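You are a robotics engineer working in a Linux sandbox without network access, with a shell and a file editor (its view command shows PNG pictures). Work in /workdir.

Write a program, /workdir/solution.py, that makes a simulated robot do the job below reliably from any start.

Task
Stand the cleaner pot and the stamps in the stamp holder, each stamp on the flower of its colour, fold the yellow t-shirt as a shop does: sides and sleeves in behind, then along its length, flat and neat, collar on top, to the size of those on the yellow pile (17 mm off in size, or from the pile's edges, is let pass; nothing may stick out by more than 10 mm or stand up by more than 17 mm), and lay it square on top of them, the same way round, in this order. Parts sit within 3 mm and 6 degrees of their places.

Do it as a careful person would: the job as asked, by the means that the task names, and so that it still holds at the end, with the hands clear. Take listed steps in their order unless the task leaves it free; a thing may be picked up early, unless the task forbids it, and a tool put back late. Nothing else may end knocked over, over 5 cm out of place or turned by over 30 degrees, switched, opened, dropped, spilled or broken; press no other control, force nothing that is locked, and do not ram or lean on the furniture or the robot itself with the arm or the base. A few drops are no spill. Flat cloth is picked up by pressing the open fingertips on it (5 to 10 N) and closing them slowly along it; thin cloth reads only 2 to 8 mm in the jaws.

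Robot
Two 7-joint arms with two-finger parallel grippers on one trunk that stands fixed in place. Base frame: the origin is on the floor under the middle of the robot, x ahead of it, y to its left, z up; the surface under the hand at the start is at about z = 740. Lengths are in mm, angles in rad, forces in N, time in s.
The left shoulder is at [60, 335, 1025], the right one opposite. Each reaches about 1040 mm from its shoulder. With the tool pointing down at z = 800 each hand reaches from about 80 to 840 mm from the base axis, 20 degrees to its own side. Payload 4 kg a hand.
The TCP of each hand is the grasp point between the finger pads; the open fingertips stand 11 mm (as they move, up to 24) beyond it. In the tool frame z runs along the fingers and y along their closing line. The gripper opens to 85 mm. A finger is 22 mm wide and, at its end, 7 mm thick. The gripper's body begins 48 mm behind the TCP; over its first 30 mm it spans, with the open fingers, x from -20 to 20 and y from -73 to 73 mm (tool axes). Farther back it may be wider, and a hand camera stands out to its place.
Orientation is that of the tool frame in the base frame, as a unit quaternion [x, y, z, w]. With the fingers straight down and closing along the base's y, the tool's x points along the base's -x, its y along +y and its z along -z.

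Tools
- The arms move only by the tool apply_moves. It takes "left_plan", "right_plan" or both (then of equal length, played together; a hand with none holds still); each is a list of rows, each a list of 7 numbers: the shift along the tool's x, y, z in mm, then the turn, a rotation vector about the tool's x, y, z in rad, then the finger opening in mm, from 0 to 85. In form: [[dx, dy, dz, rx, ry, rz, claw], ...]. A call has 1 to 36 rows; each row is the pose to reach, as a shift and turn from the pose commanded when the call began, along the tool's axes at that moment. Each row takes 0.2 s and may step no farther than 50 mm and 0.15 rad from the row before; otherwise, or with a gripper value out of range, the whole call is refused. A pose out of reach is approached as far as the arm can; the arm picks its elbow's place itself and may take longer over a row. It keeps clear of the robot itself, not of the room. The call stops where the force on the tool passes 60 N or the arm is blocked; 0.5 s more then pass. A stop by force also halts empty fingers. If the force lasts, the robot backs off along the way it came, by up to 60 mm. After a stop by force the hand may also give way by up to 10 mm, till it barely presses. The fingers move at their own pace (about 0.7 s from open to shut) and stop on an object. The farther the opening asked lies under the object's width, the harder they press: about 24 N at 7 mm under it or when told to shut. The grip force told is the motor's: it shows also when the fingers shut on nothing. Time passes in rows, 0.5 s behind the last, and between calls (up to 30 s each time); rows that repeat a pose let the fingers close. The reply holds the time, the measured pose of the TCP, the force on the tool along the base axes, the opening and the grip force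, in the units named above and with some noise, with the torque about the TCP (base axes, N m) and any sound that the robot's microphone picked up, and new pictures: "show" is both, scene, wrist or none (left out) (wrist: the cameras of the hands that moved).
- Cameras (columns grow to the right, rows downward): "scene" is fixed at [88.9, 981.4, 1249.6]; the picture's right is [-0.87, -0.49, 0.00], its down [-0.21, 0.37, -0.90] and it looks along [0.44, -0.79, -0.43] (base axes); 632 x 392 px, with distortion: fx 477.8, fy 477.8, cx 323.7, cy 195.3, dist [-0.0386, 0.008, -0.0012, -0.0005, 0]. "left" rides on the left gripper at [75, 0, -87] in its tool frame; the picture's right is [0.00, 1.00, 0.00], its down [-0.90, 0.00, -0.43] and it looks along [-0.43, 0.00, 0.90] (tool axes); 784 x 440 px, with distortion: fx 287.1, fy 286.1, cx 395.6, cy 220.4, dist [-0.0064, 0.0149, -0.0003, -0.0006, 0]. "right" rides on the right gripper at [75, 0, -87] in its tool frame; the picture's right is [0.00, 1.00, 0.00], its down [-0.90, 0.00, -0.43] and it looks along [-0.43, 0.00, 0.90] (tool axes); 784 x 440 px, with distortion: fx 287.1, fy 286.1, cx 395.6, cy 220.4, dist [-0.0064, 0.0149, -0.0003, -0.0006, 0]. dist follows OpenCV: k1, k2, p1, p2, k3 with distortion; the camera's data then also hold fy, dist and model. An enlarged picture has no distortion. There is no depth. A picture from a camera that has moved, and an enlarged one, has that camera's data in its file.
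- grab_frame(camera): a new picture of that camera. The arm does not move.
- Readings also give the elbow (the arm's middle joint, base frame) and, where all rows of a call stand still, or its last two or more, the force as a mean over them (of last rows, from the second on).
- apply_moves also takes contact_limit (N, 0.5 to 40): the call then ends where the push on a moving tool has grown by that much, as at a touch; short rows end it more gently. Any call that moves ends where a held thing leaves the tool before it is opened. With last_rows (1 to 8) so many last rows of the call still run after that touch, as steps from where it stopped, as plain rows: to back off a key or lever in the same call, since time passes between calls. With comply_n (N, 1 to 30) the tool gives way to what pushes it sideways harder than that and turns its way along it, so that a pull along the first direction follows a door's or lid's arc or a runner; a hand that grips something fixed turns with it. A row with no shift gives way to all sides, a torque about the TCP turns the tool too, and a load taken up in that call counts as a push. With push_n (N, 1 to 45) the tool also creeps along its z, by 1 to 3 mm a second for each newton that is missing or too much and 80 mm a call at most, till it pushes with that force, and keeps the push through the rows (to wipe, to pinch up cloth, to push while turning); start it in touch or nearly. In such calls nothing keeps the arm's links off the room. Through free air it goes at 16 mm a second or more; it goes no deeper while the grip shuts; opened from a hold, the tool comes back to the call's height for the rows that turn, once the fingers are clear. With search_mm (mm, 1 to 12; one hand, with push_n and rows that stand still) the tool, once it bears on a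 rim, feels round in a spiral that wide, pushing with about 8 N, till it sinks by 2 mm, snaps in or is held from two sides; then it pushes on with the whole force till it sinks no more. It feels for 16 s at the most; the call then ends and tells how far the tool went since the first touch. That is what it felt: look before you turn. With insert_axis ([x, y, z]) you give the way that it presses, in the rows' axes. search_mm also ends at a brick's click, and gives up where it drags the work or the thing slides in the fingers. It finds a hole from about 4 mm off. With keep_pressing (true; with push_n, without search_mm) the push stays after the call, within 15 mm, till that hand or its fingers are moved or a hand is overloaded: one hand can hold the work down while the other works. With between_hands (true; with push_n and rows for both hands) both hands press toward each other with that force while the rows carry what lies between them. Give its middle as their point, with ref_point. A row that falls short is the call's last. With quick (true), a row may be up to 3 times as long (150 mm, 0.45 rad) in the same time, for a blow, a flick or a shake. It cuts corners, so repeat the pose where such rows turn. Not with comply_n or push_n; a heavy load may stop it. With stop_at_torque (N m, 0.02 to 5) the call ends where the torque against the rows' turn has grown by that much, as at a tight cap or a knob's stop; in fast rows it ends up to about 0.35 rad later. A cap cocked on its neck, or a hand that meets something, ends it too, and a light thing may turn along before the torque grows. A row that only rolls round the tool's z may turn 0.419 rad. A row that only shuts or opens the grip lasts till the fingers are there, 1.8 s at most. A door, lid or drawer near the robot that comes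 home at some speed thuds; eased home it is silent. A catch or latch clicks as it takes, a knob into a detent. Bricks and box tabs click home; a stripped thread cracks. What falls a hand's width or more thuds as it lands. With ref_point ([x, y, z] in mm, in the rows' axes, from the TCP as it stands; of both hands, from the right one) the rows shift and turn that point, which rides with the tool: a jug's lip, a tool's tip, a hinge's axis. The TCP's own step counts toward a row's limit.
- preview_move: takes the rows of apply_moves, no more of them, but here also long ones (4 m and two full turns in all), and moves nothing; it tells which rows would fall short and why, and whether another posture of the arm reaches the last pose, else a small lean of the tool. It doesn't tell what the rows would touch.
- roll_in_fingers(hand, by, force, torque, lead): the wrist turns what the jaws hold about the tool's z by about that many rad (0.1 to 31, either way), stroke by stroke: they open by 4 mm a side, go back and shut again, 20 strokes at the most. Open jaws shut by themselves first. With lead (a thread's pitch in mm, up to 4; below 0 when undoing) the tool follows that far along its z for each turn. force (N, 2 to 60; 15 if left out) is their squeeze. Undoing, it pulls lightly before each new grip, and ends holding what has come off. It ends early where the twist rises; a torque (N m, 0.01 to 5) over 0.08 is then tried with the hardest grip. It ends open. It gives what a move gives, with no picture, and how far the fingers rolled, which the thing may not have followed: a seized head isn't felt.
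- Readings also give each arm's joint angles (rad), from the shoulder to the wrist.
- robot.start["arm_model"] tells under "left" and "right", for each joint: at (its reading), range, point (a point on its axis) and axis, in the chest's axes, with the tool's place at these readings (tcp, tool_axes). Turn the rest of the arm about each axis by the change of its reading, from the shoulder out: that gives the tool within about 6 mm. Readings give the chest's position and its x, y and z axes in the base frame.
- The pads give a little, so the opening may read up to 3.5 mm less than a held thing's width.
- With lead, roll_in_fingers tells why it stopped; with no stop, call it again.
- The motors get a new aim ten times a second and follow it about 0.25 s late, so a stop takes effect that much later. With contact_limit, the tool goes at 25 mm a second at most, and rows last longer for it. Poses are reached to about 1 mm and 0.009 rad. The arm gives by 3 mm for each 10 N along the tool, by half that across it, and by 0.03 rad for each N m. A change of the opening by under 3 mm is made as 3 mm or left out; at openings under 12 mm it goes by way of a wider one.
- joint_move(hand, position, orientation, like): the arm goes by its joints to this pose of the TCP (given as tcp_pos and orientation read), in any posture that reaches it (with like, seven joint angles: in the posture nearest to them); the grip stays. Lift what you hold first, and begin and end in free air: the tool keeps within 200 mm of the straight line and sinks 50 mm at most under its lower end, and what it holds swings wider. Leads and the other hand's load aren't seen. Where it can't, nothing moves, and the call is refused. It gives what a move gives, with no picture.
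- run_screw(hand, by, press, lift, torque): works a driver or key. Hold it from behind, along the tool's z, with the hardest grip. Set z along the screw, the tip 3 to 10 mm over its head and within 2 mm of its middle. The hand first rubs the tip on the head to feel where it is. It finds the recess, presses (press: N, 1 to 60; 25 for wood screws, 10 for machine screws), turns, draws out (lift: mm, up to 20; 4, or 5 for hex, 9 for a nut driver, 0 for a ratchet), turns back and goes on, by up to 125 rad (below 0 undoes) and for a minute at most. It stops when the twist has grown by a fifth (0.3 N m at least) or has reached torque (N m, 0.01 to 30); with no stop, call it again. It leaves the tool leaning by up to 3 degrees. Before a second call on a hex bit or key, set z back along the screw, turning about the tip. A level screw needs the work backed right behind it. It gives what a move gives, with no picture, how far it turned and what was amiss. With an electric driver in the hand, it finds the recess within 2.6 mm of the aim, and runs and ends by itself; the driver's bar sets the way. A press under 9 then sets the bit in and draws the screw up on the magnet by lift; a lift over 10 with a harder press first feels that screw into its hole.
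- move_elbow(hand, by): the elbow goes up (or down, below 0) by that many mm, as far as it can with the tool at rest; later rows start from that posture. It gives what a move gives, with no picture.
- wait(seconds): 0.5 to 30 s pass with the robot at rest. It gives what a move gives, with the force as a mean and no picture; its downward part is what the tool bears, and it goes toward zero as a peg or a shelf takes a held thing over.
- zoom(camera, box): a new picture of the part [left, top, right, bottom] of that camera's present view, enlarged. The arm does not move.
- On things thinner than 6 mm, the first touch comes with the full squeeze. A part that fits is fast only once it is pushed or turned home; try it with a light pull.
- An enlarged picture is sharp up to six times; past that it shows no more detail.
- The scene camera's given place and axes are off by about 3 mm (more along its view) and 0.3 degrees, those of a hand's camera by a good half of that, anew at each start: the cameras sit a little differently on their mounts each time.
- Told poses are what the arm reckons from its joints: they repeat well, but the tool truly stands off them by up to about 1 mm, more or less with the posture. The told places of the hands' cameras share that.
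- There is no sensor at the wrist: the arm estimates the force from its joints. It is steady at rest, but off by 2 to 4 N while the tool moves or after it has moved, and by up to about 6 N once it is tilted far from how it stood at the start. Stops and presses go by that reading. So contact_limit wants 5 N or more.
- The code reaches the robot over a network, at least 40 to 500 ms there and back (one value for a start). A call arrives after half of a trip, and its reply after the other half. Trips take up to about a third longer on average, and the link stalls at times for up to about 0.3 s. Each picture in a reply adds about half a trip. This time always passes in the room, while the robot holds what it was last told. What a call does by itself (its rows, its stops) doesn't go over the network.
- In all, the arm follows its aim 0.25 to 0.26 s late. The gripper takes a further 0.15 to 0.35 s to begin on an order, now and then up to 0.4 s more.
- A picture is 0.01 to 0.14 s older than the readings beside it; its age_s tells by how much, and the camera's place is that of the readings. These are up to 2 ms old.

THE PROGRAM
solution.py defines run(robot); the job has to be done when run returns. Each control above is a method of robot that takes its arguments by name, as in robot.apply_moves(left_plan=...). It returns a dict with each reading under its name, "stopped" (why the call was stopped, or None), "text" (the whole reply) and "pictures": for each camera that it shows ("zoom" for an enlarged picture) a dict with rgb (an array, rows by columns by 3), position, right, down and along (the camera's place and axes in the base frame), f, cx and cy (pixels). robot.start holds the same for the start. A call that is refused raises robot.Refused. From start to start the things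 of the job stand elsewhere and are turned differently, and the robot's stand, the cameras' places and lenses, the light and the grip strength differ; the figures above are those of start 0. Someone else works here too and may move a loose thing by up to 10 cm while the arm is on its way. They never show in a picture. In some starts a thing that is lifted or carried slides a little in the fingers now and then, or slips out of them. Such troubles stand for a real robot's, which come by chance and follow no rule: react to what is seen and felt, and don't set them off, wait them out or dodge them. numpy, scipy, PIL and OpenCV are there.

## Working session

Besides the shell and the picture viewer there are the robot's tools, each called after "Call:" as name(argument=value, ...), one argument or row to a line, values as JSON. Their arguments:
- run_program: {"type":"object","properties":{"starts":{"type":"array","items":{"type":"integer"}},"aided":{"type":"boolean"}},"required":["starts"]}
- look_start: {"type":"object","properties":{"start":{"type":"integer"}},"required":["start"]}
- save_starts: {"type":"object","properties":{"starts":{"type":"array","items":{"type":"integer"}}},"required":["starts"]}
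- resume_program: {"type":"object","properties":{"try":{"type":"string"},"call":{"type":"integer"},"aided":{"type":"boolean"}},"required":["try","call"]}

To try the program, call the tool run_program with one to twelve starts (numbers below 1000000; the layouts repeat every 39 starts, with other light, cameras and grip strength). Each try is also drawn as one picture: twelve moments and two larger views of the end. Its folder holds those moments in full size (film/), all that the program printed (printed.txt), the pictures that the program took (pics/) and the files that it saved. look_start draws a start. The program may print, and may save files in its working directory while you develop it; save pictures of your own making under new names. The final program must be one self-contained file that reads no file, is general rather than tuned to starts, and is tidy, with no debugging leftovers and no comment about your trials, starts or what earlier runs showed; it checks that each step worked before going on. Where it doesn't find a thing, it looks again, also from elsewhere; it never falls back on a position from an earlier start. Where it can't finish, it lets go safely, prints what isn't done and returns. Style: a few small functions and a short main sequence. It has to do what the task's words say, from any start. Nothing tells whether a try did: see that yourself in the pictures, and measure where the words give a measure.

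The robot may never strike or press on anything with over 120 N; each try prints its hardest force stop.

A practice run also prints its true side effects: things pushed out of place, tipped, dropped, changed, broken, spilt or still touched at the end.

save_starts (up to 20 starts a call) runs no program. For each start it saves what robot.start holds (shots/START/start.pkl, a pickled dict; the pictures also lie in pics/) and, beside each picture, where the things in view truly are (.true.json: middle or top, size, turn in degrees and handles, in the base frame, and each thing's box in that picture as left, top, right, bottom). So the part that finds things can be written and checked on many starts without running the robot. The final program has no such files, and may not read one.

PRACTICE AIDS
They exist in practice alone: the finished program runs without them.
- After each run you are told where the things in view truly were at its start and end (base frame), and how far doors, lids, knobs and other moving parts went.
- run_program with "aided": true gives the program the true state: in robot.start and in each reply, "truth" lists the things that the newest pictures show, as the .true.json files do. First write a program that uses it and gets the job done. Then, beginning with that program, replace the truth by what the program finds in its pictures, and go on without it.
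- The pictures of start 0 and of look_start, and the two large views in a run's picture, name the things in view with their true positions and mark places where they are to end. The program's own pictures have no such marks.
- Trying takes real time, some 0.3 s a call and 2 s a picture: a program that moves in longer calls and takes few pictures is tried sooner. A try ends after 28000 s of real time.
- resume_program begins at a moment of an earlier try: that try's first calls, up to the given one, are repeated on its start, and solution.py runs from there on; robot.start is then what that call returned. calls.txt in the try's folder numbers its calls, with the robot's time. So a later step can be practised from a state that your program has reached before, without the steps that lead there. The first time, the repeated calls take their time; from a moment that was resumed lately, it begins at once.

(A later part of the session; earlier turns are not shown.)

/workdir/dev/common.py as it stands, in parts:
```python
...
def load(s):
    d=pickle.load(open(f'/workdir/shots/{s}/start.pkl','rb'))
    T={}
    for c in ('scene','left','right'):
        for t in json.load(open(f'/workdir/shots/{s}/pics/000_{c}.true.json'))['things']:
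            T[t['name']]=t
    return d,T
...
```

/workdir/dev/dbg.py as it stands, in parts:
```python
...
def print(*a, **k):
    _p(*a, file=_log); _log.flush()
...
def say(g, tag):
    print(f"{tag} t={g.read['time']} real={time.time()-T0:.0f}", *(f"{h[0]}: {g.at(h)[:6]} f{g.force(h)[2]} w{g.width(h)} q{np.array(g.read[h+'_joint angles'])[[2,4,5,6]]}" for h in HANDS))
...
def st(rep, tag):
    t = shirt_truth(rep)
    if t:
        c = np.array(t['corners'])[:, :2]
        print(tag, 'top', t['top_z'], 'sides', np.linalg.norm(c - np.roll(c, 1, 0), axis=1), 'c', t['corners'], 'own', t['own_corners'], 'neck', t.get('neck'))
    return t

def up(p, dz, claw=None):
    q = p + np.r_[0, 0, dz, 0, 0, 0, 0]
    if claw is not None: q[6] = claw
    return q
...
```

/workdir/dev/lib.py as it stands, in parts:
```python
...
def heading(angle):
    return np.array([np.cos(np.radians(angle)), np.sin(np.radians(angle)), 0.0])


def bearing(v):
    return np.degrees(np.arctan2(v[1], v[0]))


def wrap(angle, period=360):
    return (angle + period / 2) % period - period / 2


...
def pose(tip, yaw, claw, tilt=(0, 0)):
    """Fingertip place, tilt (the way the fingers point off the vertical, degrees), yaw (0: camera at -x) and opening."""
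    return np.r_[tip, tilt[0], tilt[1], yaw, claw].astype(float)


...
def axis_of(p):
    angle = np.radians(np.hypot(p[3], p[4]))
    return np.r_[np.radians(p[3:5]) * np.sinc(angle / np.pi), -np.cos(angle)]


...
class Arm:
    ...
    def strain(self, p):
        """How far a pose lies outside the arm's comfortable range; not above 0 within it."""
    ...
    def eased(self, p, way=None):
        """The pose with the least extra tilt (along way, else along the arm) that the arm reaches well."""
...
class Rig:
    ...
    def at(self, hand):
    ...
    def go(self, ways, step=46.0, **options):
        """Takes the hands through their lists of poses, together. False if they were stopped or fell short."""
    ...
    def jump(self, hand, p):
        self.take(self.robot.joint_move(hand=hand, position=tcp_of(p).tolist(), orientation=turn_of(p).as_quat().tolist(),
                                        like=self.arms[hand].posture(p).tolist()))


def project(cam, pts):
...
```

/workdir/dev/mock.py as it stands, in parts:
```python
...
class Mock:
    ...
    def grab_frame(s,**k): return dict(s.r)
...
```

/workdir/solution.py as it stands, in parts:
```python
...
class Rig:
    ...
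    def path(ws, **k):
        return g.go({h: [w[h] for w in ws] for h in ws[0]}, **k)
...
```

```bash
cd /workdir; cat dev/e7.py; cat dev/layouts.json; cat shots/0/pics/000_left.true.json | head -c 5000
```

```text
KEY = {(481,552):0,(477,474):7,(455,396):8,(478,406):31,(476,409):32,(483,480):10,(487,394):29,(556,505):22,(472,436):9,(500,545):38,(469,417):13,(512,467):15}
VAR = {7:('u',400),8:('u',355),10:('u',330),29:('u',305),0:('v',400),31:('v',355),32:('v',330),13:('v',300),15:('v',270)}

def pinch(g, tgt, force=7, over=8, hold=5):
    if not g.go({h: [up(p, 50), up(p, over + 12), up(p, over)] for h, p in tgt.items()}): return False
    w = next(iter(tgt.values()))[6]
    cl = [w] * hold + [w * .72, max(12, w * .42), 0, 0]
    g.take(g.robot.apply_moves(**{h + '_plan': [[0, 0, 0, 0, 0, 0, float(c)] for c in cl] for h in tgt}, push_n=force))
    g.claw.update({h: 0 for h in tgt}); say(g, 'pinch')
    return min(g.width(h) for h in tgt) > 1

def letgo(g, hands, w=18):
    at = {h: g.at(h) for h in hands}
    g.go({h: [np.r_[p[:3] - k * axis_of(p), p[3:6], w] for k in (0, 6, 25, 70)] for h, p in at.items()})

def run(robot):
    g = Rig(robot); L, R = g.arms['left'], g.arms['right']
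    k = min(KEY, key=lambda k: np.linalg.norm(np.array(k) - robot.start['left_tcp_pos'][:2])); var = VAR[KEY[k]]
    print('var', KEY[k], var)
    way, ZH = var
    tr = shirt_truth(robot.start); xs, ys = tr['centre'][:2]
    c = np.array(tr['own_corners']); o = (c[0] + c[1]) / 2; o[2] = 740
    a0 = bearing(c[0] - c[1]) - 90; U, V = heading(a0), heading(a0 + 90)
    S = lambda a, b, z=0: o + a * U + b * V + z * Z
    local = lambda c: np.stack([(np.array(c) - o) @ U, (np.array(c) - o) @ V, np.array(c)[:, 2] - 740], 1)
    def path(ws, **k):
        return g.go({h: [w[h] for w in ws] for h in ws[0]}, **k)
    def shot(tag, c, r=300):
        t = shirt_truth(snap(g, c, r))
        if t: print(tag, 'hem', local(t['own_corners'])[:2].ravel(), 'top', t['top_z']); return local(t['own_corners'])
    g.jump('right', R.eased(pose([xs - 100, ys - 370, 980], 180, 85, (25, 0))))
    pile = max((t for t in robot.grab_frame(camera='right')['truth'] if 'folded' in t['name']), key=lambda t: t['centre'][2]); print(pile)
    pc = np.r_[pile['centre'][:2], 776]; pa = pile['yaw'] + 90
    far, near = L.eased(pose(S(398, 92), a0 + 180, 28), U), R.eased(pose(S(22, 92), a0 + 180, 28), U)
    g.jump('left', L.eased(up(far, 120)))
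    if not pinch(g, dict(left=far, right=near)): return
    sh = -25
    def both(w, z, t):
        return dict(left=L.eased(pose(S(398, w + sh * ease(t / 35), z), a0 + 180, 0, -t * V + far[3:6] * [1, 1, 0])), right=R.eased(pose(S(22, w + sh * ease(t / 35), z), a0 + 180, 0, -max(0, t - 35 * ease((z - 60) / 150)) * V)))
    ws = [both(92 + 10 * t, 4 + 350 * ease(t * .9 + .1), 35 * ease(t * 1.3)) for t in steps(12)]
    ws += [both(102, 354, 35)] * 2 + [both(102, 340, 35)] + [both(102 - 80 * t, 336 - 40 * t, 35) for t in steps(4)] + [both(22 - 114 * t, 296 - 116 * t, 35) for t in steps(5)]
    ws += [both(-88, 166, 35)] + [both(-88 + 180 * t, 166 - 154 * t, 35) for t in steps(8)]
    ok = path(ws); say(g, 'laid1')
    if not ok: return
    letgo(g, HANDS, 16)
    g.go(dict(left=L.eased(pose(S(330, 300, 160), a0 + 180, 28)), right=R.eased(pose(S(200, -40, 230), a0 + 180, 85, 25 * U))))
    tr = st(robot.grab_frame(camera='right'), 'strip'); snap(g, S(220, -20), 260)
    loc = local(tr['corners']); print(loc[:, :2].ravel())
    top = loc[np.argsort(loc[:, 0])[2:]]; wc = top[:, 1].mean(); half = abs(top[0, 1] - top[1, 1]) / 2; us = top[:, 0].mean()
    def two(c, a, claw=0, t=0, spread=12, pinching=False, half=76):
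        out = {}
        for h, s in (('left', 1), ('right', -1)):
            arm, p = g.arms[h], c + s * half * heading(a + 90)
            yaw = a + 180 + s * 90 if way == 'u' else a + 180 - s * 20
            lean = heading(yaw + 180)
            if pinching: out[h] = arm.eased(pose(p, yaw, claw, 12 * lean), lean)
            else: out[h] = arm.eased(pose(p, yaw, claw, t * heading(a) - s * spread * heading(a + 90)))
        return out
    hf = half - (20 if way == 'u' else 16); ug = us - (14 if way == 'u' else 18)
    tgt = two(S(ug, wc), a0, 30, pinching=True, half=hf)
    path([{h: g.arms[h].eased(up(p, 120)) for h, p in tgt.items()}])
    if not pinch(g, tgt, over=12, hold=7): return
    T = lambda u, z, t=0: two(S(u, wc, z), a0, 0, t, half=hf)
    ok = path([T(ug + 20 * t, 4 + (ZH - 4) * ease(.1 + .9 * t)) for t in steps(12)])
    hem = shot('lifted', S(320, wc, 170), 330); say(g, 'lifted')
    H = hem[:2, 0].mean() if hem is not None else 330
    ua = ug + 20
    if ZH >= 390:
        ub = ua - 170; zb = 320
        ok = ok and path([T(ua - 170 * t, ZH - (ZH - zb) * t) for t in steps(6)])
    else:
        ub = H - np.sqrt(392 ** 2 - ZH ** 2) - 15; zb = ZH
        ok = ok and path([T(ua + (ub - ua) * t, ZH) for t in steps(int((ua - ub) / 30))])
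    hem = shot('flipped', S(240, wc, 150), 330); say(g, 'flipped')
    H = hem[:2, 0].mean() if hem is not None else ub + 180
    ok = ok and path([T(ub + (H - 250 - ub) * t, zb + (180 - zb) * t) for t in steps(6)])
    hem = shot('down', S(220, wc, 80), 280); say(g, 'down')
    H = hem[:2, 0].mean() if hem is not None else H
    ue = H - (435 - 428 + us - ug) - 12
    ok = ok and path([T(H - 250 + (ue - H + 250) * np.sin(t * np.pi / 2), 22 + 158 * np.cos(t * np.pi / 2) ** 1.3) for t in steps(12)]); say(g, 'laid2')
    if not ok: return
    letgo(g, HANDS)
    g.go(dict(left=L.eased(pose(S(300, 280, 160), a0 + 200, 28)), right=R.eased(pose(S(H - 120, wc, 170), a0 + 180, 85, 25 * U))))
    tr = st(robot.grab_frame(camera='right'), 'packet'); snap(g, S(H - 100, wc), 180)
    loc = local(tr['corners']); print(loc[:, :2].ravel())
    top = loc[np.argsort(loc[:, 0])[2:]]; wc = top[:, 1].mean(); half = min(abs(top[0, 1] - top[1, 1]) / 2, 95); us = top[:, 0].mean(); uf = np.sort(loc[:, 0])[:2].mean()
    hf = half - (20 if way == 'u' else 16); ug = us - (14 if way == 'u' else 18); d = ug - uf
    tgt = two(S(ug, wc), a0, 34, pinching=True, half=hf)
    path([{h: g.arms[h].eased(up(p, 120)) for h, p in tgt.items()}])
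    if not pinch(g, tgt, 8, over=16, hold=8): return
    corner = pc + 62 * heading(pa) + hf * heading(pa + 90)
    delta = max(0, np.linalg.norm((corner - L.shoulder)[:2]) - 850) * heading(pa - 43); print('delta', delta, 'd', d)
    P = lambda a, z: pc - delta + a * heading(pa) + z * Z
    ws = [T(uf + 15 + (d - 15) * np.cos(t * np.pi / 2), 10 + 245 * np.sin(t * np.pi / 2)) for t in steps(9)]
    a, b = S(uf + 15, wc, 255), P(-100, 219)
    ws += [two(a + (b - a) * ease(t), a0 + (pa - a0) * ease(t), half=hf) for t in steps(14)]
    ok = path(ws + ws[-1:] * 2); snap(g, P(-100, 110), 240); say(g, 'hang')
    ok = ok and path([two(P(-100 + (d - 23) * np.sin(t * np.pi / 2) ** 1.3, 16 + (d - 10) * max(0, np.cos(t * np.pi / 2)) ** 1.3), pa, half=hf) for t in steps(12)]); say(g, 'laid3')
    if delta.any():
        letgo(g, ['left']); p = g.at('right')
        g.go(dict(right=[R.eased(p + np.r_[delta * t, 0, 0, 0, 0]) for t in steps(5)]))
    letgo(g, ['right'] if delta.any() else HANDS)
    g.go(dict(left=L.eased(pose(S(200, 100, 250), a0 + 180, 28)), right=R.eased(pose(pc - 22 * heading(pa) + 190 * Z, pa + 180, 85, 25 * heading(pa)))))
    r = robot.grab_frame(camera='right'); t = st(r, 'end'); snap(g, pc, 180)
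    if t: print('onpile', np.stack([(np.array(t['corners']) - pc) @ heading(pa), (np.array(t['corners']) - pc) @ heading(pa + 90)], 1).ravel())
{"0": [576, 1, 485, -418], "1": [626, 51, 545, -298], "2": [526, -99, 488, -447], "3": [576, -99, 490, -517], "4": [626, -99, 574, -442], "5": [526, 51, 407, -275], "6": [576, -99, 509, -518], "7": [526, 1, 488, -373], "8": [526, 1, 403, -313], "9": [569, 41, 442, -291], "10": [526, -49, 462, -445], "11": [576, -99, 476, -469], "12": [676, -149, 605, -569], "13": [626, 1, 586, -319], "14": [626, -49, 515, -482], "15": [626, -49, 530, -415], "16": [576, -99, 482, -508], "17": [576, -99, 523, -507], "18": [676, 1, 576, -323], "19": [676, -49, 561, -413], "20": [676, 1, 626, -367], "21": [576, -99, 519, -487], "22": [514, -46, 417, -421], "23": [726, -149, 632, -521], "24": [676, -99, 622, -499], "25": [618, -34, 541, -377], "26": [526, -149, 451, -473], "27": [626, -149, 565, -546], "28": [676, -49, 567, -478], "29": [526, -49, 424, -447], "30": [662, -113, 582, -441], "31": [576, 1, 494, -331], "32": [576, 1, 471, -405], "33": [626, -49, 552, -497], "34": [526, -99, 485, -417], "35": [626, -149, 561, -585], "36": [626, -149, 589, -511], "37": [676, 51, 544, -310], "38": [576, 51, 449, -335]}{"time_s": 0.0, "things": [{"name": "red fabric stamp", "centre": [400.0, 541.0, 764.0], "size": [40.0, 32.0, 48.0], "yaw": -64.0, "tilt": 0, "foot_top_z": [740.0, 788.0], "box": [362, 54, 408, 101]}, {"name": "blue fabric stamp", "centre": [437.0, 249.0, 764.0], "size": [40.0, 32.0, 48.0], "yaw": -86.0, "tilt": 0, "foot_top_z": [740.0, 788.0], "box": [86, 95, 159, 129]}, {"name": "green fabric stamp", "centre": [364.0, 431.0, 764.0], "size": [40.0, 32.0, 48.0], "yaw": -52.0, "tilt": 0, "foot_top_z": [740.0, 788.0], "box": [252, 8, 305, 66]}, {"name":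 "purple fabric stamp", "centre": [446.0, 479.0, 764.0], "size": [40.0, 32.0, 48.0], "yaw": -11.0, "tilt": 0, "foot_top_z": [740.0, 788.0], "box": [315, 101, 350, 142]}, {"name": "pink fabric stamp", "centre": [440.0, 320.0, 764.0], "size": [40.0, 32.0, 48.0], "yaw": -90.0, "tilt": 0, "foot_top_z": [740.0, 788.0], "box": [160, 100, 220, 131]}, {"name": "orange fabric stamp", "centre": [479.0, 381.0, 764.0], "size": [40.0, 32.0, 48.0], "yaw": -86.0, "tilt": 0, "foot_top_z": [740.0, 788.0], "box": [229, 134, 277, 167]}, {"name": "cleaner pot", "centre": [707.0, -271.0, 769.0], "size": [41.0, 41.0, 58.0], "yaw": 169.0, "tilt": 0, "foot_top_z": [740.0, 798.0]}, {"name": "yellow t-shirt", "centre": [576.0, 1.0, 742.0], "corners": [[729.0, -230.0, 743.0], [650.0, 268.0, 743.0], [321.0, 129.0, 742.0], [373.0, -200.0, 742.0]], "top_z": 748.0, "own_corners": [[321.0, 129.0, 742.0], [373.0, -200.0, 742.0], [729.0, -230.0, 743.0], [650.0, 268.0, 743.0]], "lies_open": 1.0, "neck": [776.0, 33.0, 742.0], "box": [-23, 23, 207, 342]}, {"name": "stamp holder", "centre": [621.0, 400.0, 751.0], "size": [184.0, 190.0, 22.0], "yaw": -90.0, "tilt": 0, "foot_top_z": [740.0, 762.0], "box": [201, 184, 358, 307]}]}
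```

View /workdir/start0/pics/000_scene.png

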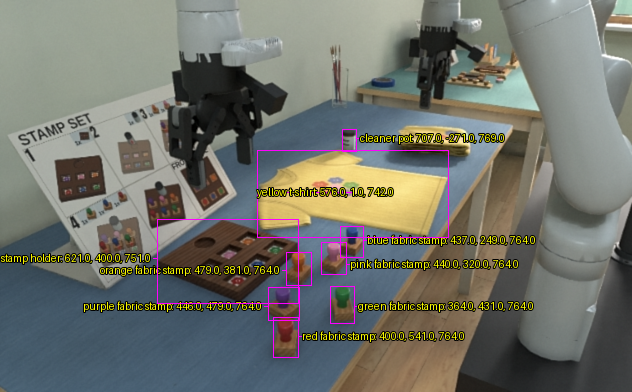

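```bash
cd /workdir; cat > dev/s1.py <<'EOF'

import pickle
REC = []
def rec(tag, r):
    for k, p in r['pictures'].items():
        REC.append(dict(tag=tag, cam=p, truth=r.get('truth'), read={k: v for k, v in r.items() if k.startswith(('left', 'right'))}))
    pickle.dump(REC, open('rec.pkl', 'wb'))
    return r
def find(r, name): return next((t for t in r['truth'] if t['name'].startswith(name)), None)
def closeup(g, hand, c, r, tag):
    turn = Rotation.from_quat(g.read[hand + '_orientation']); c0 = g.robot.start['pictures'][hand]
    t0 = Rotation.from_quat(g.robot.start[hand + '_orientation']); d = turn * t0.inv()
    cam = dict(c0, position=g.read[hand + '_tcp_pos'] + d.apply(np.array(c0['position']) - g.robot.start[hand + '_tcp_pos']), **{k: d.apply(c0[k]) for k in ('right', 'down', 'along')})
    m = project(cam, c); k = r * cam['f'] / ((np.asarray(c) - cam['position']) @ cam['along'])
    box = np.clip([m[0] - k, m[1] - k, m[0] + k, m[1] + k], 0, [784, 440, 784, 440]).astype(int).tolist()
    return rec(tag, g.robot.zoom(camera=hand, box=box))
def lean_for(arm, ends):
    for t in sorted(np.arange(-30, 46.), key=abs):
        if all(arm.strain(pose(p + dz * Z, y, 0, t * heading(y + 180))) <= 0 for p, y in ends for dz in (0, 60)): return t
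    return 0
def lowered(g, hand, p, tag):
    ok = g.go({hand: [up(p, 30), up(p, -4)]}, contact_limit=8); say(g, tag + f' down {ok}')
def run(robot):
    g = Rig(robot); L, R = g.arms['left'], g.arms['right']
    for h, y in (('left', 335), ('right', -335)):
        g.jump(h, g.arms[h].eased(pose([560, y, 1070], 180, 85, (25, 0))))
    say(g, 'survey')
    rl = rec('survey', robot.grab_frame(camera='left')); rr = rec('survey', robot.grab_frame(camera='right'))
    T = {t['name']: t for r in (robot.start, rl, rr) for t in r['truth']}
    hc = np.array(T['stamp holder']['centre'], float); ha = T['stamp holder']['yaw'] + 90
    H = lambda a, b, z: np.r_[(hc + a * heading(ha) + b * heading(ha + 90))[:2], z]
    print('holder', hc, ha)
    g.go(dict(left=L.eased(pose(H(-22, 0, 880), 180, 85, (25, 0))))); closeup(g, 'left', H(0, 0, 762), 125, 'holder')
    pot = np.array(T['cleaner pot']['centre'], float); xs, ys = T['yellow t-shirt']['centre'][:2]
    stamps = np.array([t['centre'][:2] for n, t in T.items() if 'fabric' in n])
    cands = [np.array([xs + a, ys + b]) for a in range(-230, -60, 10) for b in (-1, 1) for b in [b * 205 + (a * .16)]]
    pile = np.array(T['folded yellow t-shirt']['centre'][:2]) if 'folded yellow t-shirt' in T else np.array([xs - 80, ys - 350])
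    spot = max(cands, key=lambda c: min(np.linalg.norm(stamps - c, axis=1).min(), np.abs(pile - c).max() - 100, 110) - max(0, max(np.linalg.norm(c - a.shoulder[:2]) for a in (L, R)) - 700))
    print('spot', spot, 'pot', pot)
    zp = 772
    ya, yb = (bearing(p - R.shoulder[:2]) + 180 for p in (pot[:2], spot))
    t = lean_for(R, [(np.r_[pot[:2], zp], ya), (np.r_[spot, zp], yb)]); print('lean', t)
    def grip_pose(xy, z, yaw, t, claw): 
        p = pose(np.r_[xy[:2], z + 12], yaw, claw, t * heading(yaw + 180)); p[:3] += 12 * axis_of(p); return p
    a, b = grip_pose(pot, zp, ya, t, 70), grip_pose(spot, zp, yb, t, 0)
    g.go(dict(right=R.eased(up(a, 100)))); r = closeup(g, 'right', pot, 70, 'pot')
    pot = np.array(find(r, 'cleaner')['centre'], float); a = grip_pose(pot, zp, ya, t, 70)
    g.go(dict(right=[up(a, 60), a, up(a, 0, 0), up(a, 0, 0)])); say(g, 'pot grip')
    g.go(dict(right=[R.eased(up(a, 110, 0)), R.eased(up(b, 110)), up(b, 30)])); closeup(g, 'right', np.r_[spot, 800], 60, 'pot held')
    lowered(g, 'right', b, 'pot'); p = g.at('right')
    g.go(dict(right=[up(p, 0, 70), up(p, 0, 70), R.eased(up(p, 110, 70)), R.eased(pose([480, -335, 950], 180, 85))]))
    place = H(62, 0, zp + 8)
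    ya, yb = bearing(spot - L.shoulder[:2]) + 180, 180
    t = lean_for(L, [(np.r_[spot, zp], ya), (place, yb)]); print('lean', t)
    a = grip_pose(spot, zp, ya, t, 70)
    g.go(dict(left=L.eased(up(a, 100)))); r = closeup(g, 'left', np.r_[spot, 769], 70, 'pot2')
    pot = np.array(find(r, 'cleaner')['centre'], float); a = grip_pose(pot, zp, ya, t, 70); b = grip_pose(place, zp, yb, t, 0)
    g.go(dict(left=[up(a, 60), a, up(a, 0, 0), up(a, 0, 0)])); say(g, 'pot grip')
    g.go(dict(left=[L.eased(up(a, 100, 0)), L.eased(up(b, 100)), up(b, 40)])); closeup(g, 'left', place, 70, 'pot over')
    lowered(g, 'left', b, 'pot'); p = g.at('left')
    g.go(dict(left=[up(p, 0, 60), up(p, 0, 60), L.eased(up(p, 100, 60))])); r = closeup(g, 'left', H(0, 0, 762), 125, 'pot in'); print(find(r, 'cleaner'))
    for name, (pa, pb) in dict(purple=(0, 57), pink=(0, 0), orange=(0, -57), red=(-65, 57), blue=(-65, 0), green=(-65, -57)).items():
        s = T[name + ' fabric stamp']; place = H(pa, pb, 763)
        for k in range(2):
            c = np.array(s['centre'], float); ya, yb = 180 + wrap(s['yaw'] + 90, 180), 180 + ha
            t = lean_for(L, [(np.r_[c[:2], 763], ya), (place, yb)])
            a, b = grip_pose(c, 763, ya, t, 45), grip_pose(place, 763, yb, t, 0)
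            if k == 0:
                g.go(dict(left=L.eased(up(a, 75)))); r = closeup(g, 'left', c, 55, 'stamp ' + name); s = find(r, name) or s
        print(name, s, 'lean', t)
        g.go(dict(left=[up(a, 45), a, up(a, 0, 0), up(a, 0, 0)])); say(g, 'grip')
        g.go(dict(left=up(a, 75, 0)))
        if name in ('purple', 'red'): closeup(g, 'left', c + 70 * Z, 45, 'held ' + name)
        g.go(dict(left=[up(b, 80), up(b, 35)]))
        if name in ('purple', 'red', 'green'): closeup(g, 'left', place + 10 * Z, 60, 'over ' + name)
        lowered(g, 'left', b, name); p = g.at('left')
        g.go(dict(left=[up(p, 0, 36), up(p, 0, 36), up(p, 75, 36)]))
    g.go(dict(left=L.eased(pose(H(-22, 0, 900), 180, 85, (25, 0))))); r = closeup(g, 'left', H(0, 0, 762), 125, 'end')
    for t in r['truth']: print(t['name'], t['centre'], t.get('yaw'), t.get('tilt'), t.get('foot_top_z'))
EOF
cat dev/lib.py dev/dbg.py dev/s1.py > solution.py; python3 -c "
import sys; sys.path.insert(0,'dev')
from common import *
d,T=load(0); print({k:(v if k!='rgb' else v.shape) for k,v in d['pictures']['left'].items()}); print([k for k in d])
import json
for s in range(39):
    d,T=load(s); st=np.array([t['centre'][:2] for n,t in T.items() if 'fabric' in n]); c=np.array(T['yellow t-shirt']['centre'][:2])
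    print(s,c,len(st),st.min(0),st.max(0),T['stamp holder']['centre'][:2],T['stamp holder']['yaw'],T.get('cleaner pot',{}).get('centre'), [n for n in T if 'fabric' not in n and n not in ('stamp holder','cleaner pot','yellow t-shirt')] if s<3 else '')
"
```

```text
{'position': array([ 406.3,  551.8, 1104.5]), 'right': array([ 0.001,  1.   , -0.   ]), 'down': array([ 9.028e-01, -9.000e-04,  4.301e-01]), 'along': array([ 4.301e-01, -4.000e-04, -9.028e-01]), 'f': 287.1, 'cx': 395.6, 'cy': 220.4, 'fy': 286.1, 'dist': array([-0.0064,  0.0149, -0.0003, -0.0006,  0.    ]), 'model': 'radial', 'age_s': 0.033, 'rgb': (440, 784, 3)}
['stopped', 'text', 'time', 'left_tcp_pos', 'left_orientation', 'left_ft_force', 'left_wrist_torque', 'left_width', 'left_finger_force', 'left_joint angles', 'left_elbow', 'right_tcp_pos', 'right_orientation', 'right_ft_force', 'right_wrist_torque', 'right_width', 'right_finger_force', 'right_joint angles', 'right_elbow', 'chest position', 'chest axes', 'pictures', 'arm_model']
0 [576.   1.] 6 [364. 249.] [479. 541.] [621.0, 400.0] -90.0 [707.0, -271.0, 769.0] []
1 [626.  51.] 6 [416. 309.] [552. 621.] [671.0, 450.0] -90.0 [807.0, -294.0, 769.0] []
2 [526. -99.] 6 [299. 104.] [419. 452.] [571.0, 300.0] -90.0 [698.0, -400.0, 769.0] ['leaflet']
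3 [576. -99.] 6 [375. 108.] [495. 428.] [621.0, 300.0] -90.0 [784.0, -455.0, 769.0] 
4 [626. -99.] 6 [401. 159.] [535. 403.] [671.0, 300.0] -90.0 [792.0, -491.0, 769.0] 
5 [526.  51.] 6 [307. 256.] [502. 587.] [571.0, 450.0] -90.0 [621.0, -222.0, 769.0] 
6 [576. -99.] 6 [352. 151.] [451. 404.] [621.0, 300.0] -90.0 [739.0, -493.0, 769.0] 
7 [526.   1.] 6 [311. 221.] [438. 517.] [571.0, 400.0] -90.0 [744.0, -298.0, 769.0] 
8 [526.   1.] 6 [326. 245.] [444. 577.] [571.0, 400.0] -90.0 [791.0, -247.0, 769.0] 
9 [569.  41.] 6 [384. 264.] [491. 594.] [621.0, 450.0] -90.0 [656.0, -252.0, 769.0] 
10 [526. -49.] 6 [323. 141.] [523. 505.] [571.0, 350.0] -90.0 [567.0, -309.0, 769.0] 
11 [576. -99.] 6 [349. 157.] [525. 432.] [621.0, 300.0] -90.0 [694.0, -467.0, 769.0] 
12 [ 676. -149.] 6 [456.  96.] [610. 371.] [721.0, 250.0] -90.0 [908.0, -477.0, 769.0] 
13 [626.   1.] 6 [397. 225.] [514. 565.] [671.0, 400.0] -90.0 [876.0, -381.0, 769.0] 
14 [626. -49.] 6 [415. 169.] [608. 502.] [671.0, 350.0] -90.0 [736.0, -465.0, 769.0] 
15 [626. -49.] 6 [394. 193.] [589. 487.] [671.0, 350.0] -90.0 [727.0, -384.0, 769.0] 
16 [576. -99.] 6 [354. 156.] [554. 442.] [621.0, 300.0] -90.0 [597.0, -353.0, 769.0] 
17 [576. -99.] 6 [372. 139.] [488. 467.] [621.0, 300.0] -90.0 [787.0, -431.0, 769.0] 
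18 [676.   1.] 6 [475. 227.] [629. 541.] [721.0, 400.0] -90.0 [912.0, -284.0, 769.0] 
19 [676. -49.] 6 [480. 191.] [584. 485.] [721.0, 350.0] -90.0 [785.0, -429.0, 769.0] 
20 [676.   1.] 6 [457. 195.] [563. 510.] [721.0, 400.0] -90.0 [796.0, -388.0, 769.0] 
21 [576. -99.] 6 [355. 151.] [489. 431.] [621.0, 300.0] -90.0 [895.0, -405.0, 769.0] 
22 [514. -46.] 6 [307. 177.] [431. 471.] [571.0, 350.0] -90.0 [680.0, -334.0, 769.0] 
23 [ 726. -149.] 6 [502.  86.] [621. 365.] [771.0, 250.0] -90.0 [769.0, -400.0, 769.0] 
24 [676. -99.] 6 [464. 160.] [648. 453.] [721.0, 300.0] -90.0 [929.0, -316.0, 769.0] 
25 [618. -34.] 6 [426. 271.] [607. 534.] [671.0, 400.0] -90.0 [742.0, -409.0, 769.0] 
26 [ 526. -149.] 6 [304. 111.] [405. 340.] [571.0, 250.0] -90.0 [737.0, -404.0, 769.0] 
27 [ 626. -149.] 6 [398. 109.] [594. 399.] [671.0, 250.0] -90.0 [865.0, -454.0, 769.0] 
28 [676. -49.] 6 [491. 140.] [626. 496.] [721.0, 350.0] -90.0 [815.0, -393.0, 769.0] 
29 [526. -49.] 6 [302. 180.] [477. 452.] [571.0, 350.0] -90.0 [711.0, -369.0, 769.0] 
30 [ 662. -113.] 6 [482. 132.] [577. 422.] [721.0, 300.0] -90.0 [823.0, -468.0, 769.0] 
31 [576.   1.] 6 [380. 215.] [515. 540.] [621.0, 400.0] -90.0 [741.0, -306.0, 769.0] 
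32 [576.   1.] 6 [363. 200.] [565. 554.] [621.0, 400.0] -90.0 [804.0, -182.0, 769.0] 
33 [626. -49.] 6 [397. 222.] [541. 506.] [671.0, 350.0] -90.0 [780.0, -434.0, 769.0] 
34 [526. -99.] 6 [323.  99.] [417. 434.] [571.0, 300.0] -90.0 [750.0, -382.0, 769.0] 
35 [ 626. -149.] 6 [410.  78.] [527. 354.] [671.0, 250.0] -90.0 [881.0, -429.0, 769.0] 
36 [ 626. -149.] 6 [416.  73.] [603. 400.] [671.0, 250.0] -90.0 [879.0, -426.0, 769.0] Traceback (most recent call last):
  File "<string>", line 8, in <module>
    print(s,c,len(st),st.min(0),st.max(0),T['stamp holder']['centre'][:2],T['stamp holder']['yaw'],T.get('cleaner pot',{}).get('centre'), [n for n in T if 'fabric' not in n and n not in ('stamp holder','cleaner pot','yellow t-shirt')] if s<3 else '')
                                          ~^^^^^^^^^^^^^^^^
KeyError: 'stamp holder'
```

Call:
run_program(
  starts=[0,2,23,24,5,38],
  aided=true,
)

```text
start 0: the program ran to its end; ended at 128 s after 70 calls; force stops 0; side effects: none; picture: runs/013_start0/film.png
truly, at the start (base frame, mm): red fabric stamp middle [400.0, 541.0, 764.0], turned -64.0 degrees; blue fabric stamp middle [437.0, 249.0, 764.0], turned -86.0 degrees; green fabric stamp middle [364.0, 431.0, 764.0], turned -52.0 degrees; purple fabric stamp middle [446.0, 479.0, 764.0], turned -11.0 degrees; pink fabric stamp middle [440.0, 320.0, 764.0], turned -90.0 degrees; orange fabric stamp middle [479.0, 381.0, 764.0], turned -86.0 degrees; cleaner pot middle [707.0, -271.0, 769.0], turned 169.0 degrees; yellow t-shirt middle [576.0, 1.0, 742.0], its own corners (two of the hem, then the upper outer ends) [[321.0, 129.0, 742.0], [373.0, -200.0, 742.0], [729.0, -230.0, 743.0], [650.0, 268.0, 743.0]], the middle of its top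 edge [776.0, 33.0, 742.0], 100% lying open; stamp holder middle [621.0, 400.0, 751.0], turned -90.0 degrees
truly, at the end (base frame, mm): red fabric stamp middle [552.0, 457.0, 780.0], turned -90.0 degrees; blue fabric stamp middle [556.0, 399.0, 777.0], turned -90.0 degrees; green fabric stamp middle [556.0, 343.0, 777.0], turned -90.0 degrees; purple fabric stamp middle [622.0, 457.0, 777.0], turned -90.0 degrees; pink fabric stamp middle [621.0, 399.0, 777.0], turned -90.0 degrees; orange fabric stamp middle [621.0, 342.0, 777.0], turned -89.0 degrees; cleaner pot middle [684.0, 399.0, 782.0], turned -106.0 degrees; yellow t-shirt middle [576.0, 1.0, 742.0], its own corners (two of the hem, then the upper outer ends) [[321.0, 129.0, 742.0], [373.0, -200.0, 742.0], [729.0, -230.0, 743.0], [650.0, 268.0, 743.0]], the middle of its top edge [776.0, 33.0, 742.0], 100% lying open; stamp holder middle [621.0, 400.0, 751.0], turned -90.0 degrees; folded yellow t-shirt middle [490.0, -423.0, 771.0], turned -72.0 degrees; folded yellow t-shirt middle [492.0, -428.0, 750.0], turned -74.0 degrees; leaflet middle [866.0, 385.0, 873.0], turned -84.0 degrees

start 2: the program ran to its end; ended at 122 s after 70 calls; force stops 0; side effects: none; picture: runs/013_start2/film.png
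truly, at the start (base frame, mm): red fabric stamp middle [398.0, 452.0, 764.0], turned -70.0 degrees; blue fabric stamp middle [368.0, 104.0, 764.0], turned -48.0 degrees; green fabric stamp middle [411.0, 216.0, 764.0], turned -56.0 degrees; purple fabric stamp middle [299.0, 316.0, 764.0], turned -177.0 degrees; pink fabric stamp middle [299.0, 139.0, 764.0], turned -81.0 degrees; orange fabric stamp middle [419.0, 373.0, 764.0], turned -49.0 degrees; cleaner pot middle [698.0, -400.0, 769.0], turned -105.0 degrees; yellow t-shirt middle [526.0, -99.0, 742.0], its own corners (two of the hem, then the upper outer ends) [[271.0, 29.0, 742.0], [323.0, -300.0, 742.0], [679.0, -330.0, 743.0], [600.0, 168.0, 743.0]], the middle of its top edge [726.0, -67.0, 742.0], 100% lying open; stamp holder middle [571.0, 300.0, 751.0], turned -90.0 degrees; leaflet middle [790.0, 310.0, 873.0], turned -92.0 degrees
truly, at the end (base frame, mm): red fabric stamp middle [506.0, 357.0, 777.0], turned -90.0 degrees; blue fabric stamp middle [506.0, 299.0, 777.0], turned -90.0 degrees; green fabric stamp middle [506.0, 242.0, 777.0], turned -90.0 degrees; purple fabric stamp middle [572.0, 358.0, 777.0], turned -91.0 degrees; pink fabric stamp middle [570.0, 299.0, 785.0], turned -82.0 degrees; orange fabric stamp middle [571.0, 242.0, 777.0], turned -90.0 degrees; cleaner pot middle [633.0, 299.0, 782.0], turned -29.0 degrees; yellow t-shirt middle [526.0, -99.0, 742.0], its own corners (two of the hem, then the upper outer ends) [[271.0, 29.0, 742.0], [323.0, -300.0, 742.0], [679.0, -330.0, 743.0], [600.0, 168.0, 743.0]], the middle of its top edge [726.0, -67.0, 742.0], 100% lying open; stamp holder middle [571.0, 300.0, 751.0], turned -90.0 degrees; leaflet middle [790.0, 310.0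, 873.0], turned -92.0 degrees; folded yellow t-shirt middle [499.0, -511.0, 771.0], turned -75.0 degrees; folded yellow t-shirt middle [501.0, -513.0, 750.0], turned -78.0 degrees

start 23: the program ran to its end; ended at 134 s after 70 calls; force stops 0; side effects: none; picture: runs/013_start23/film.png
truly, at the start (base frame, mm): red fabric stamp middle [536.0, 365.0, 764.0], turned -83.0 degrees; blue fabric stamp middle [565.0, 86.0, 764.0], turned -121.0 degrees; green fabric stamp middle [600.0, 184.0, 764.0], turned -78.0 degrees; purple fabric stamp middle [540.0, 253.0, 764.0], turned -110.0 degrees; pink fabric stamp middle [502.0, 136.0, 764.0], turned -56.0 degrees; orange fabric stamp middle [621.0, 302.0, 764.0], turned -112.0 degrees; cleaner pot middle [769.0, -400.0, 769.0], turned -130.0 degrees; yellow t-shirt middle [726.0, -149.0, 742.0], its own corners (two of the hem, then the upper outer ends) [[471.0, -21.0, 742.0], [523.0, -350.0, 742.0], [879.0, -381.0, 743.0], [800.0, 118.0, 743.0]], the middle of its top edge [926.0, -118.0, 742.0], 100% lying open; stamp holder middle [771.0, 250.0, 751.0], turned -90.0 degrees
truly, at the end (base frame, mm): red fabric stamp middle [706.0, 308.0, 777.0], turned -91.0 degrees; blue fabric stamp middle [706.0, 249.0, 777.0], turned -90.0 degrees; green fabric stamp middle [705.0, 193.0, 777.0], turned -90.0 degrees; purple fabric stamp middle [771.0, 307.0, 777.0], turned -90.0 degrees; pink fabric stamp middle [771.0, 250.0, 777.0], turned -90.0 degrees; orange fabric stamp middle [768.0, 195.0, 786.0], turned -90.0 degrees; cleaner pot middle [833.0, 250.0, 782.0], turned -50.0 degrees; yellow t-shirt middle [726.0, -149.0, 742.0], its own corners (two of the hem, then the upper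 outer ends) [[471.0, -21.0, 742.0], [523.0, -350.0, 742.0], [879.0, -381.0, 743.0], [800.0, 118.0, 743.0]], the middle of its top edge [926.0, -118.0, 742.0], 100% lying open; stamp holder middle [771.0, 250.0, 751.0], turned -90.0 degrees; leaflet middle [1062.0, 272.0, 873.0], turned -92.0 degrees; folded yellow t-shirt middle [656.0, -569.0, 771.0], turned -75.0 degrees; folded yellow t-shirt middle [658.0, -571.0, 750.0], turned -77.0 degrees

start 24: the program crashed; ended at 44 s after 18 calls; force stops 0; side effects: none; picture: runs/013_start24/film.png
truly, at the start (base frame, mm): red fabric stamp middle [520.0, 453.0, 764.0], turned -102.0 degrees; blue fabric stamp middle [600.0, 160.0, 764.0], turned -142.0 degrees; green fabric stamp middle [507.0, 298.0, 764.0], turned -67.0 degrees; purple fabric stamp middle [648.0, 447.0, 764.0], turned -105.0 degrees; pink fabric stamp middle [464.0, 162.0, 764.0], turned -42.0 degrees; orange fabric stamp middle [579.0, 279.0, 764.0], turned -162.0 degrees; cleaner pot middle [929.0, -316.0, 769.0], turned 118.0 degrees; yellow t-shirt middle [676.0, -99.0, 742.0], its own corners (two of the hem, then the upper outer ends) [[421.0, 29.0, 742.0], [473.0, -300.0, 742.0], [829.0, -330.0, 743.0], [750.0, 168.0, 743.0]], the middle of its top edge [876.0, -67.0, 742.0], 100% lying open; stamp holder middle [721.0, 300.0, 751.0], turned -90.0 degrees
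truly, at the end (base frame, mm): red fabric stamp middle [520.0, 453.0, 764.0], turned -102.0 degrees; blue fabric stamp middle [600.0, 160.0, 764.0], turned -142.0 degrees; green fabric stamp middle [507.0, 298.0, 764.0], turned -67.0 degrees; purple fabric stamp middle [648.0, 447.0, 764.0], turned -105.0 degrees; pink fabric stamp middle [464.0, 162.0, 764.0], turned -42.0 degrees; orange fabric stamp middle [579.0, 279.0, 764.0], turned -162.0 degrees; cleaner pot middle [929.0, -316.0, 769.0], turned 118.0 degrees; yellow t-shirt middle [676.0, -99.0, 742.0], its own corners (two of the hem, then the upper outer ends) [[421.0, 29.0, 742.0], [473.0, -300.0, 742.0], [829.0, -330.0, 743.0], [750.0, 168.0, 743.0]], the middle of its top edge [876.0, -67.0, 742.0], 100% lying open; folded yellow t-shirt middle [636.0, -485.0, 771.0], turned -115.0 degrees; folded yellow t-shirt middle [630.0, -487.0, 750.0], turned -118.0 degrees
Traceback (most recent call last):
  File "solution.py", line 274, in run
    g.go(dict(left=[L.eased(up(a, 100, 0)), L.eased(up(b, 100)), up(b, 40)])); closeup(g, 'left', place, 70, 'pot over')
                                                                               ~~~~~~~^^^^^^^^^^^^^^^^^^^^^^^^^^^^^^^^^^
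  File "solution.py", line 231, in closeup
    return rec(tag, g.robot.zoom(camera=hand, box=box))
                    ~~~~~~~~~~~~^^^^^^^^^^^^^^^^^^^^^^
Refused: the box must be [left, top, right, bottom]

start 5: the program ran to its end; ended at 127 s after 70 calls; force stops 0; side effects: none; picture: runs/013_start5/film.png
truly, at the start (base frame, mm): red fabric stamp middle [333.0, 562.0, 764.0], turned -87.0 degrees; blue fabric stamp middle [400.0, 339.0, 764.0], turned -100.0 degrees; green fabric stamp middle [307.0, 460.0, 764.0], turned -136.0 degrees; purple fabric stamp middle [502.0, 587.0, 764.0], turned -67.0 degrees; pink fabric stamp middle [317.0, 256.0, 764.0], turned -105.0 degrees; orange fabric stamp middle [371.0, 403.0, 764.0], turned -89.0 degrees; cleaner pot middle [621.0, -222.0, 769.0], turned -86.0 degrees; yellow t-shirt middle [526.0, 51.0, 742.0], its own corners (two of the hem, then the upper outer ends) [[271.0, 179.0, 742.0], [323.0, -150.0, 742.0], [679.0, -180.0, 743.0], [600.0, 318.0, 743.0]], the middle of its top edge [726.0, 83.0, 742.0], 100% lying open; stamp holder middle [571.0, 450.0, 751.0], turned -90.0 degrees; folded yellow t-shirt middle [414.0, -280.0, 771.0], turned -85.0 degrees; folded yellow t-shirt middle [416.0, -285.0, 750.0], turned -88.0 degrees
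truly, at the end (base frame, mm): red fabric stamp middle [505.0, 508.0, 777.0], turned -90.0 degrees; blue fabric stamp middle [502.0, 450.0, 780.0], turned -90.0 degrees; green fabric stamp middle [506.0, 393.0, 777.0], turned -91.0 degrees; purple fabric stamp middle [571.0, 508.0, 777.0], turned -90.0 degrees; pink fabric stamp middle [571.0, 450.0, 777.0], turned -90.0 degrees; orange fabric stamp middle [571.0, 393.0, 777.0], turned -90.0 degrees; cleaner pot middle [633.0, 450.0, 782.0], turned -29.0 degrees; yellow t-shirt middle [526.0, 51.0, 742.0], its own corners (two of the hem, then the upper outer ends) [[271.0, 179.0, 742.0], [323.0, -150.0, 742.0], [679.0, -180.0, 743.0], [600.0, 318.0, 743.0]], the middle of its top edge [726.0, 83.0, 742.0], 100% lying open; stamp holder middle [571.0, 450.0, 751.0], turned -90.0 degrees; folded yellow t-shirt middle [414.0, -280.0, 771.0], turned -85.0 degrees; folded yellow t-shirt middle [416.0, -285.0, 750.0], turned -88.0 degrees; leaflet middle [824.0, 478.0, 873.0], turned -98.0 degrees

start 38: the program ran to its end; ended at 118 s after 70 calls; force stops 0; side effects: none; picture: runs/013_start38/film.png
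truly, at the start (base frame, mm): red fabric stamp middle [372.0, 547.0, 764.0], turned -79.0 degrees; blue fabric stamp middle [378.0, 247.0, 764.0], turned -80.0 degrees; green fabric stamp middle [343.0, 460.0, 764.0], turned -78.0 degrees; purple fabric stamp middle [438.0, 598.0, 764.0], turned 98.0 degrees; pink fabric stamp middle [449.0, 356.0, 764.0], turned -47.0 degrees; orange fabric stamp middle [475.0, 518.0, 764.0], turned -124.0 degrees; cleaner pot middle [657.0, -293.0, 769.0], turned -144.0 degrees; yellow t-shirt middle [576.0, 51.0, 742.0], its own corners (two of the hem, then the upper outer ends) [[321.0, 179.0, 742.0], [373.0, -150.0, 742.0], [729.0, -180.0, 743.0], [650.0, 318.0, 743.0]], the middle of its top edge [776.0, 83.0, 742.0], 100% lying open; stamp holder middle [621.0, 450.0, 751.0], turned -90.0 degrees; leaflet middle [850.0, 472.0, 873.0], turned -90.0 degrees
truly, at the end (base frame, mm): red fabric stamp middle [556.0, 508.0, 777.0], turned -90.0 degrees; blue fabric stamp middle [556.0, 450.0, 777.0], turned -90.0 degrees; green fabric stamp middle [556.0, 392.0, 777.0], turned -90.0 degrees; purple fabric stamp middle [621.0, 507.0, 777.0], turned 90.0 degrees; pink fabric stamp middle [623.0, 450.0, 777.0], turned -90.0 degrees; orange fabric stamp middle [621.0, 393.0, 777.0], turned -90.0 degrees; cleaner pot middle [684.0, 449.0, 782.0], turned -79.0 degrees; yellow t-shirt middle [576.0, 51.0, 742.0], its own corners (two of the hem, then the upper outer ends) [[321.0, 179.0, 742.0], [373.0, -150.0, 742.0], [729.0, -180.0, 743.0], [650.0, 318.0, 743.0]], the middle of its top edge [776.0, 83.0, 742.0], 100% lying open; stamp holder middle [621.0, 450.0, 751.0], turned -90.0 degrees; folded yellow t-shirt middle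 [479.0, -368.0, 771.0], turned -92.0 degrees; folded yellow t-shirt middle [478.0, -378.0, 750.0], turned -95.0 degrees; leaflet middle [850.0, 472.0, 873.0], turned -90.0 degrees
```

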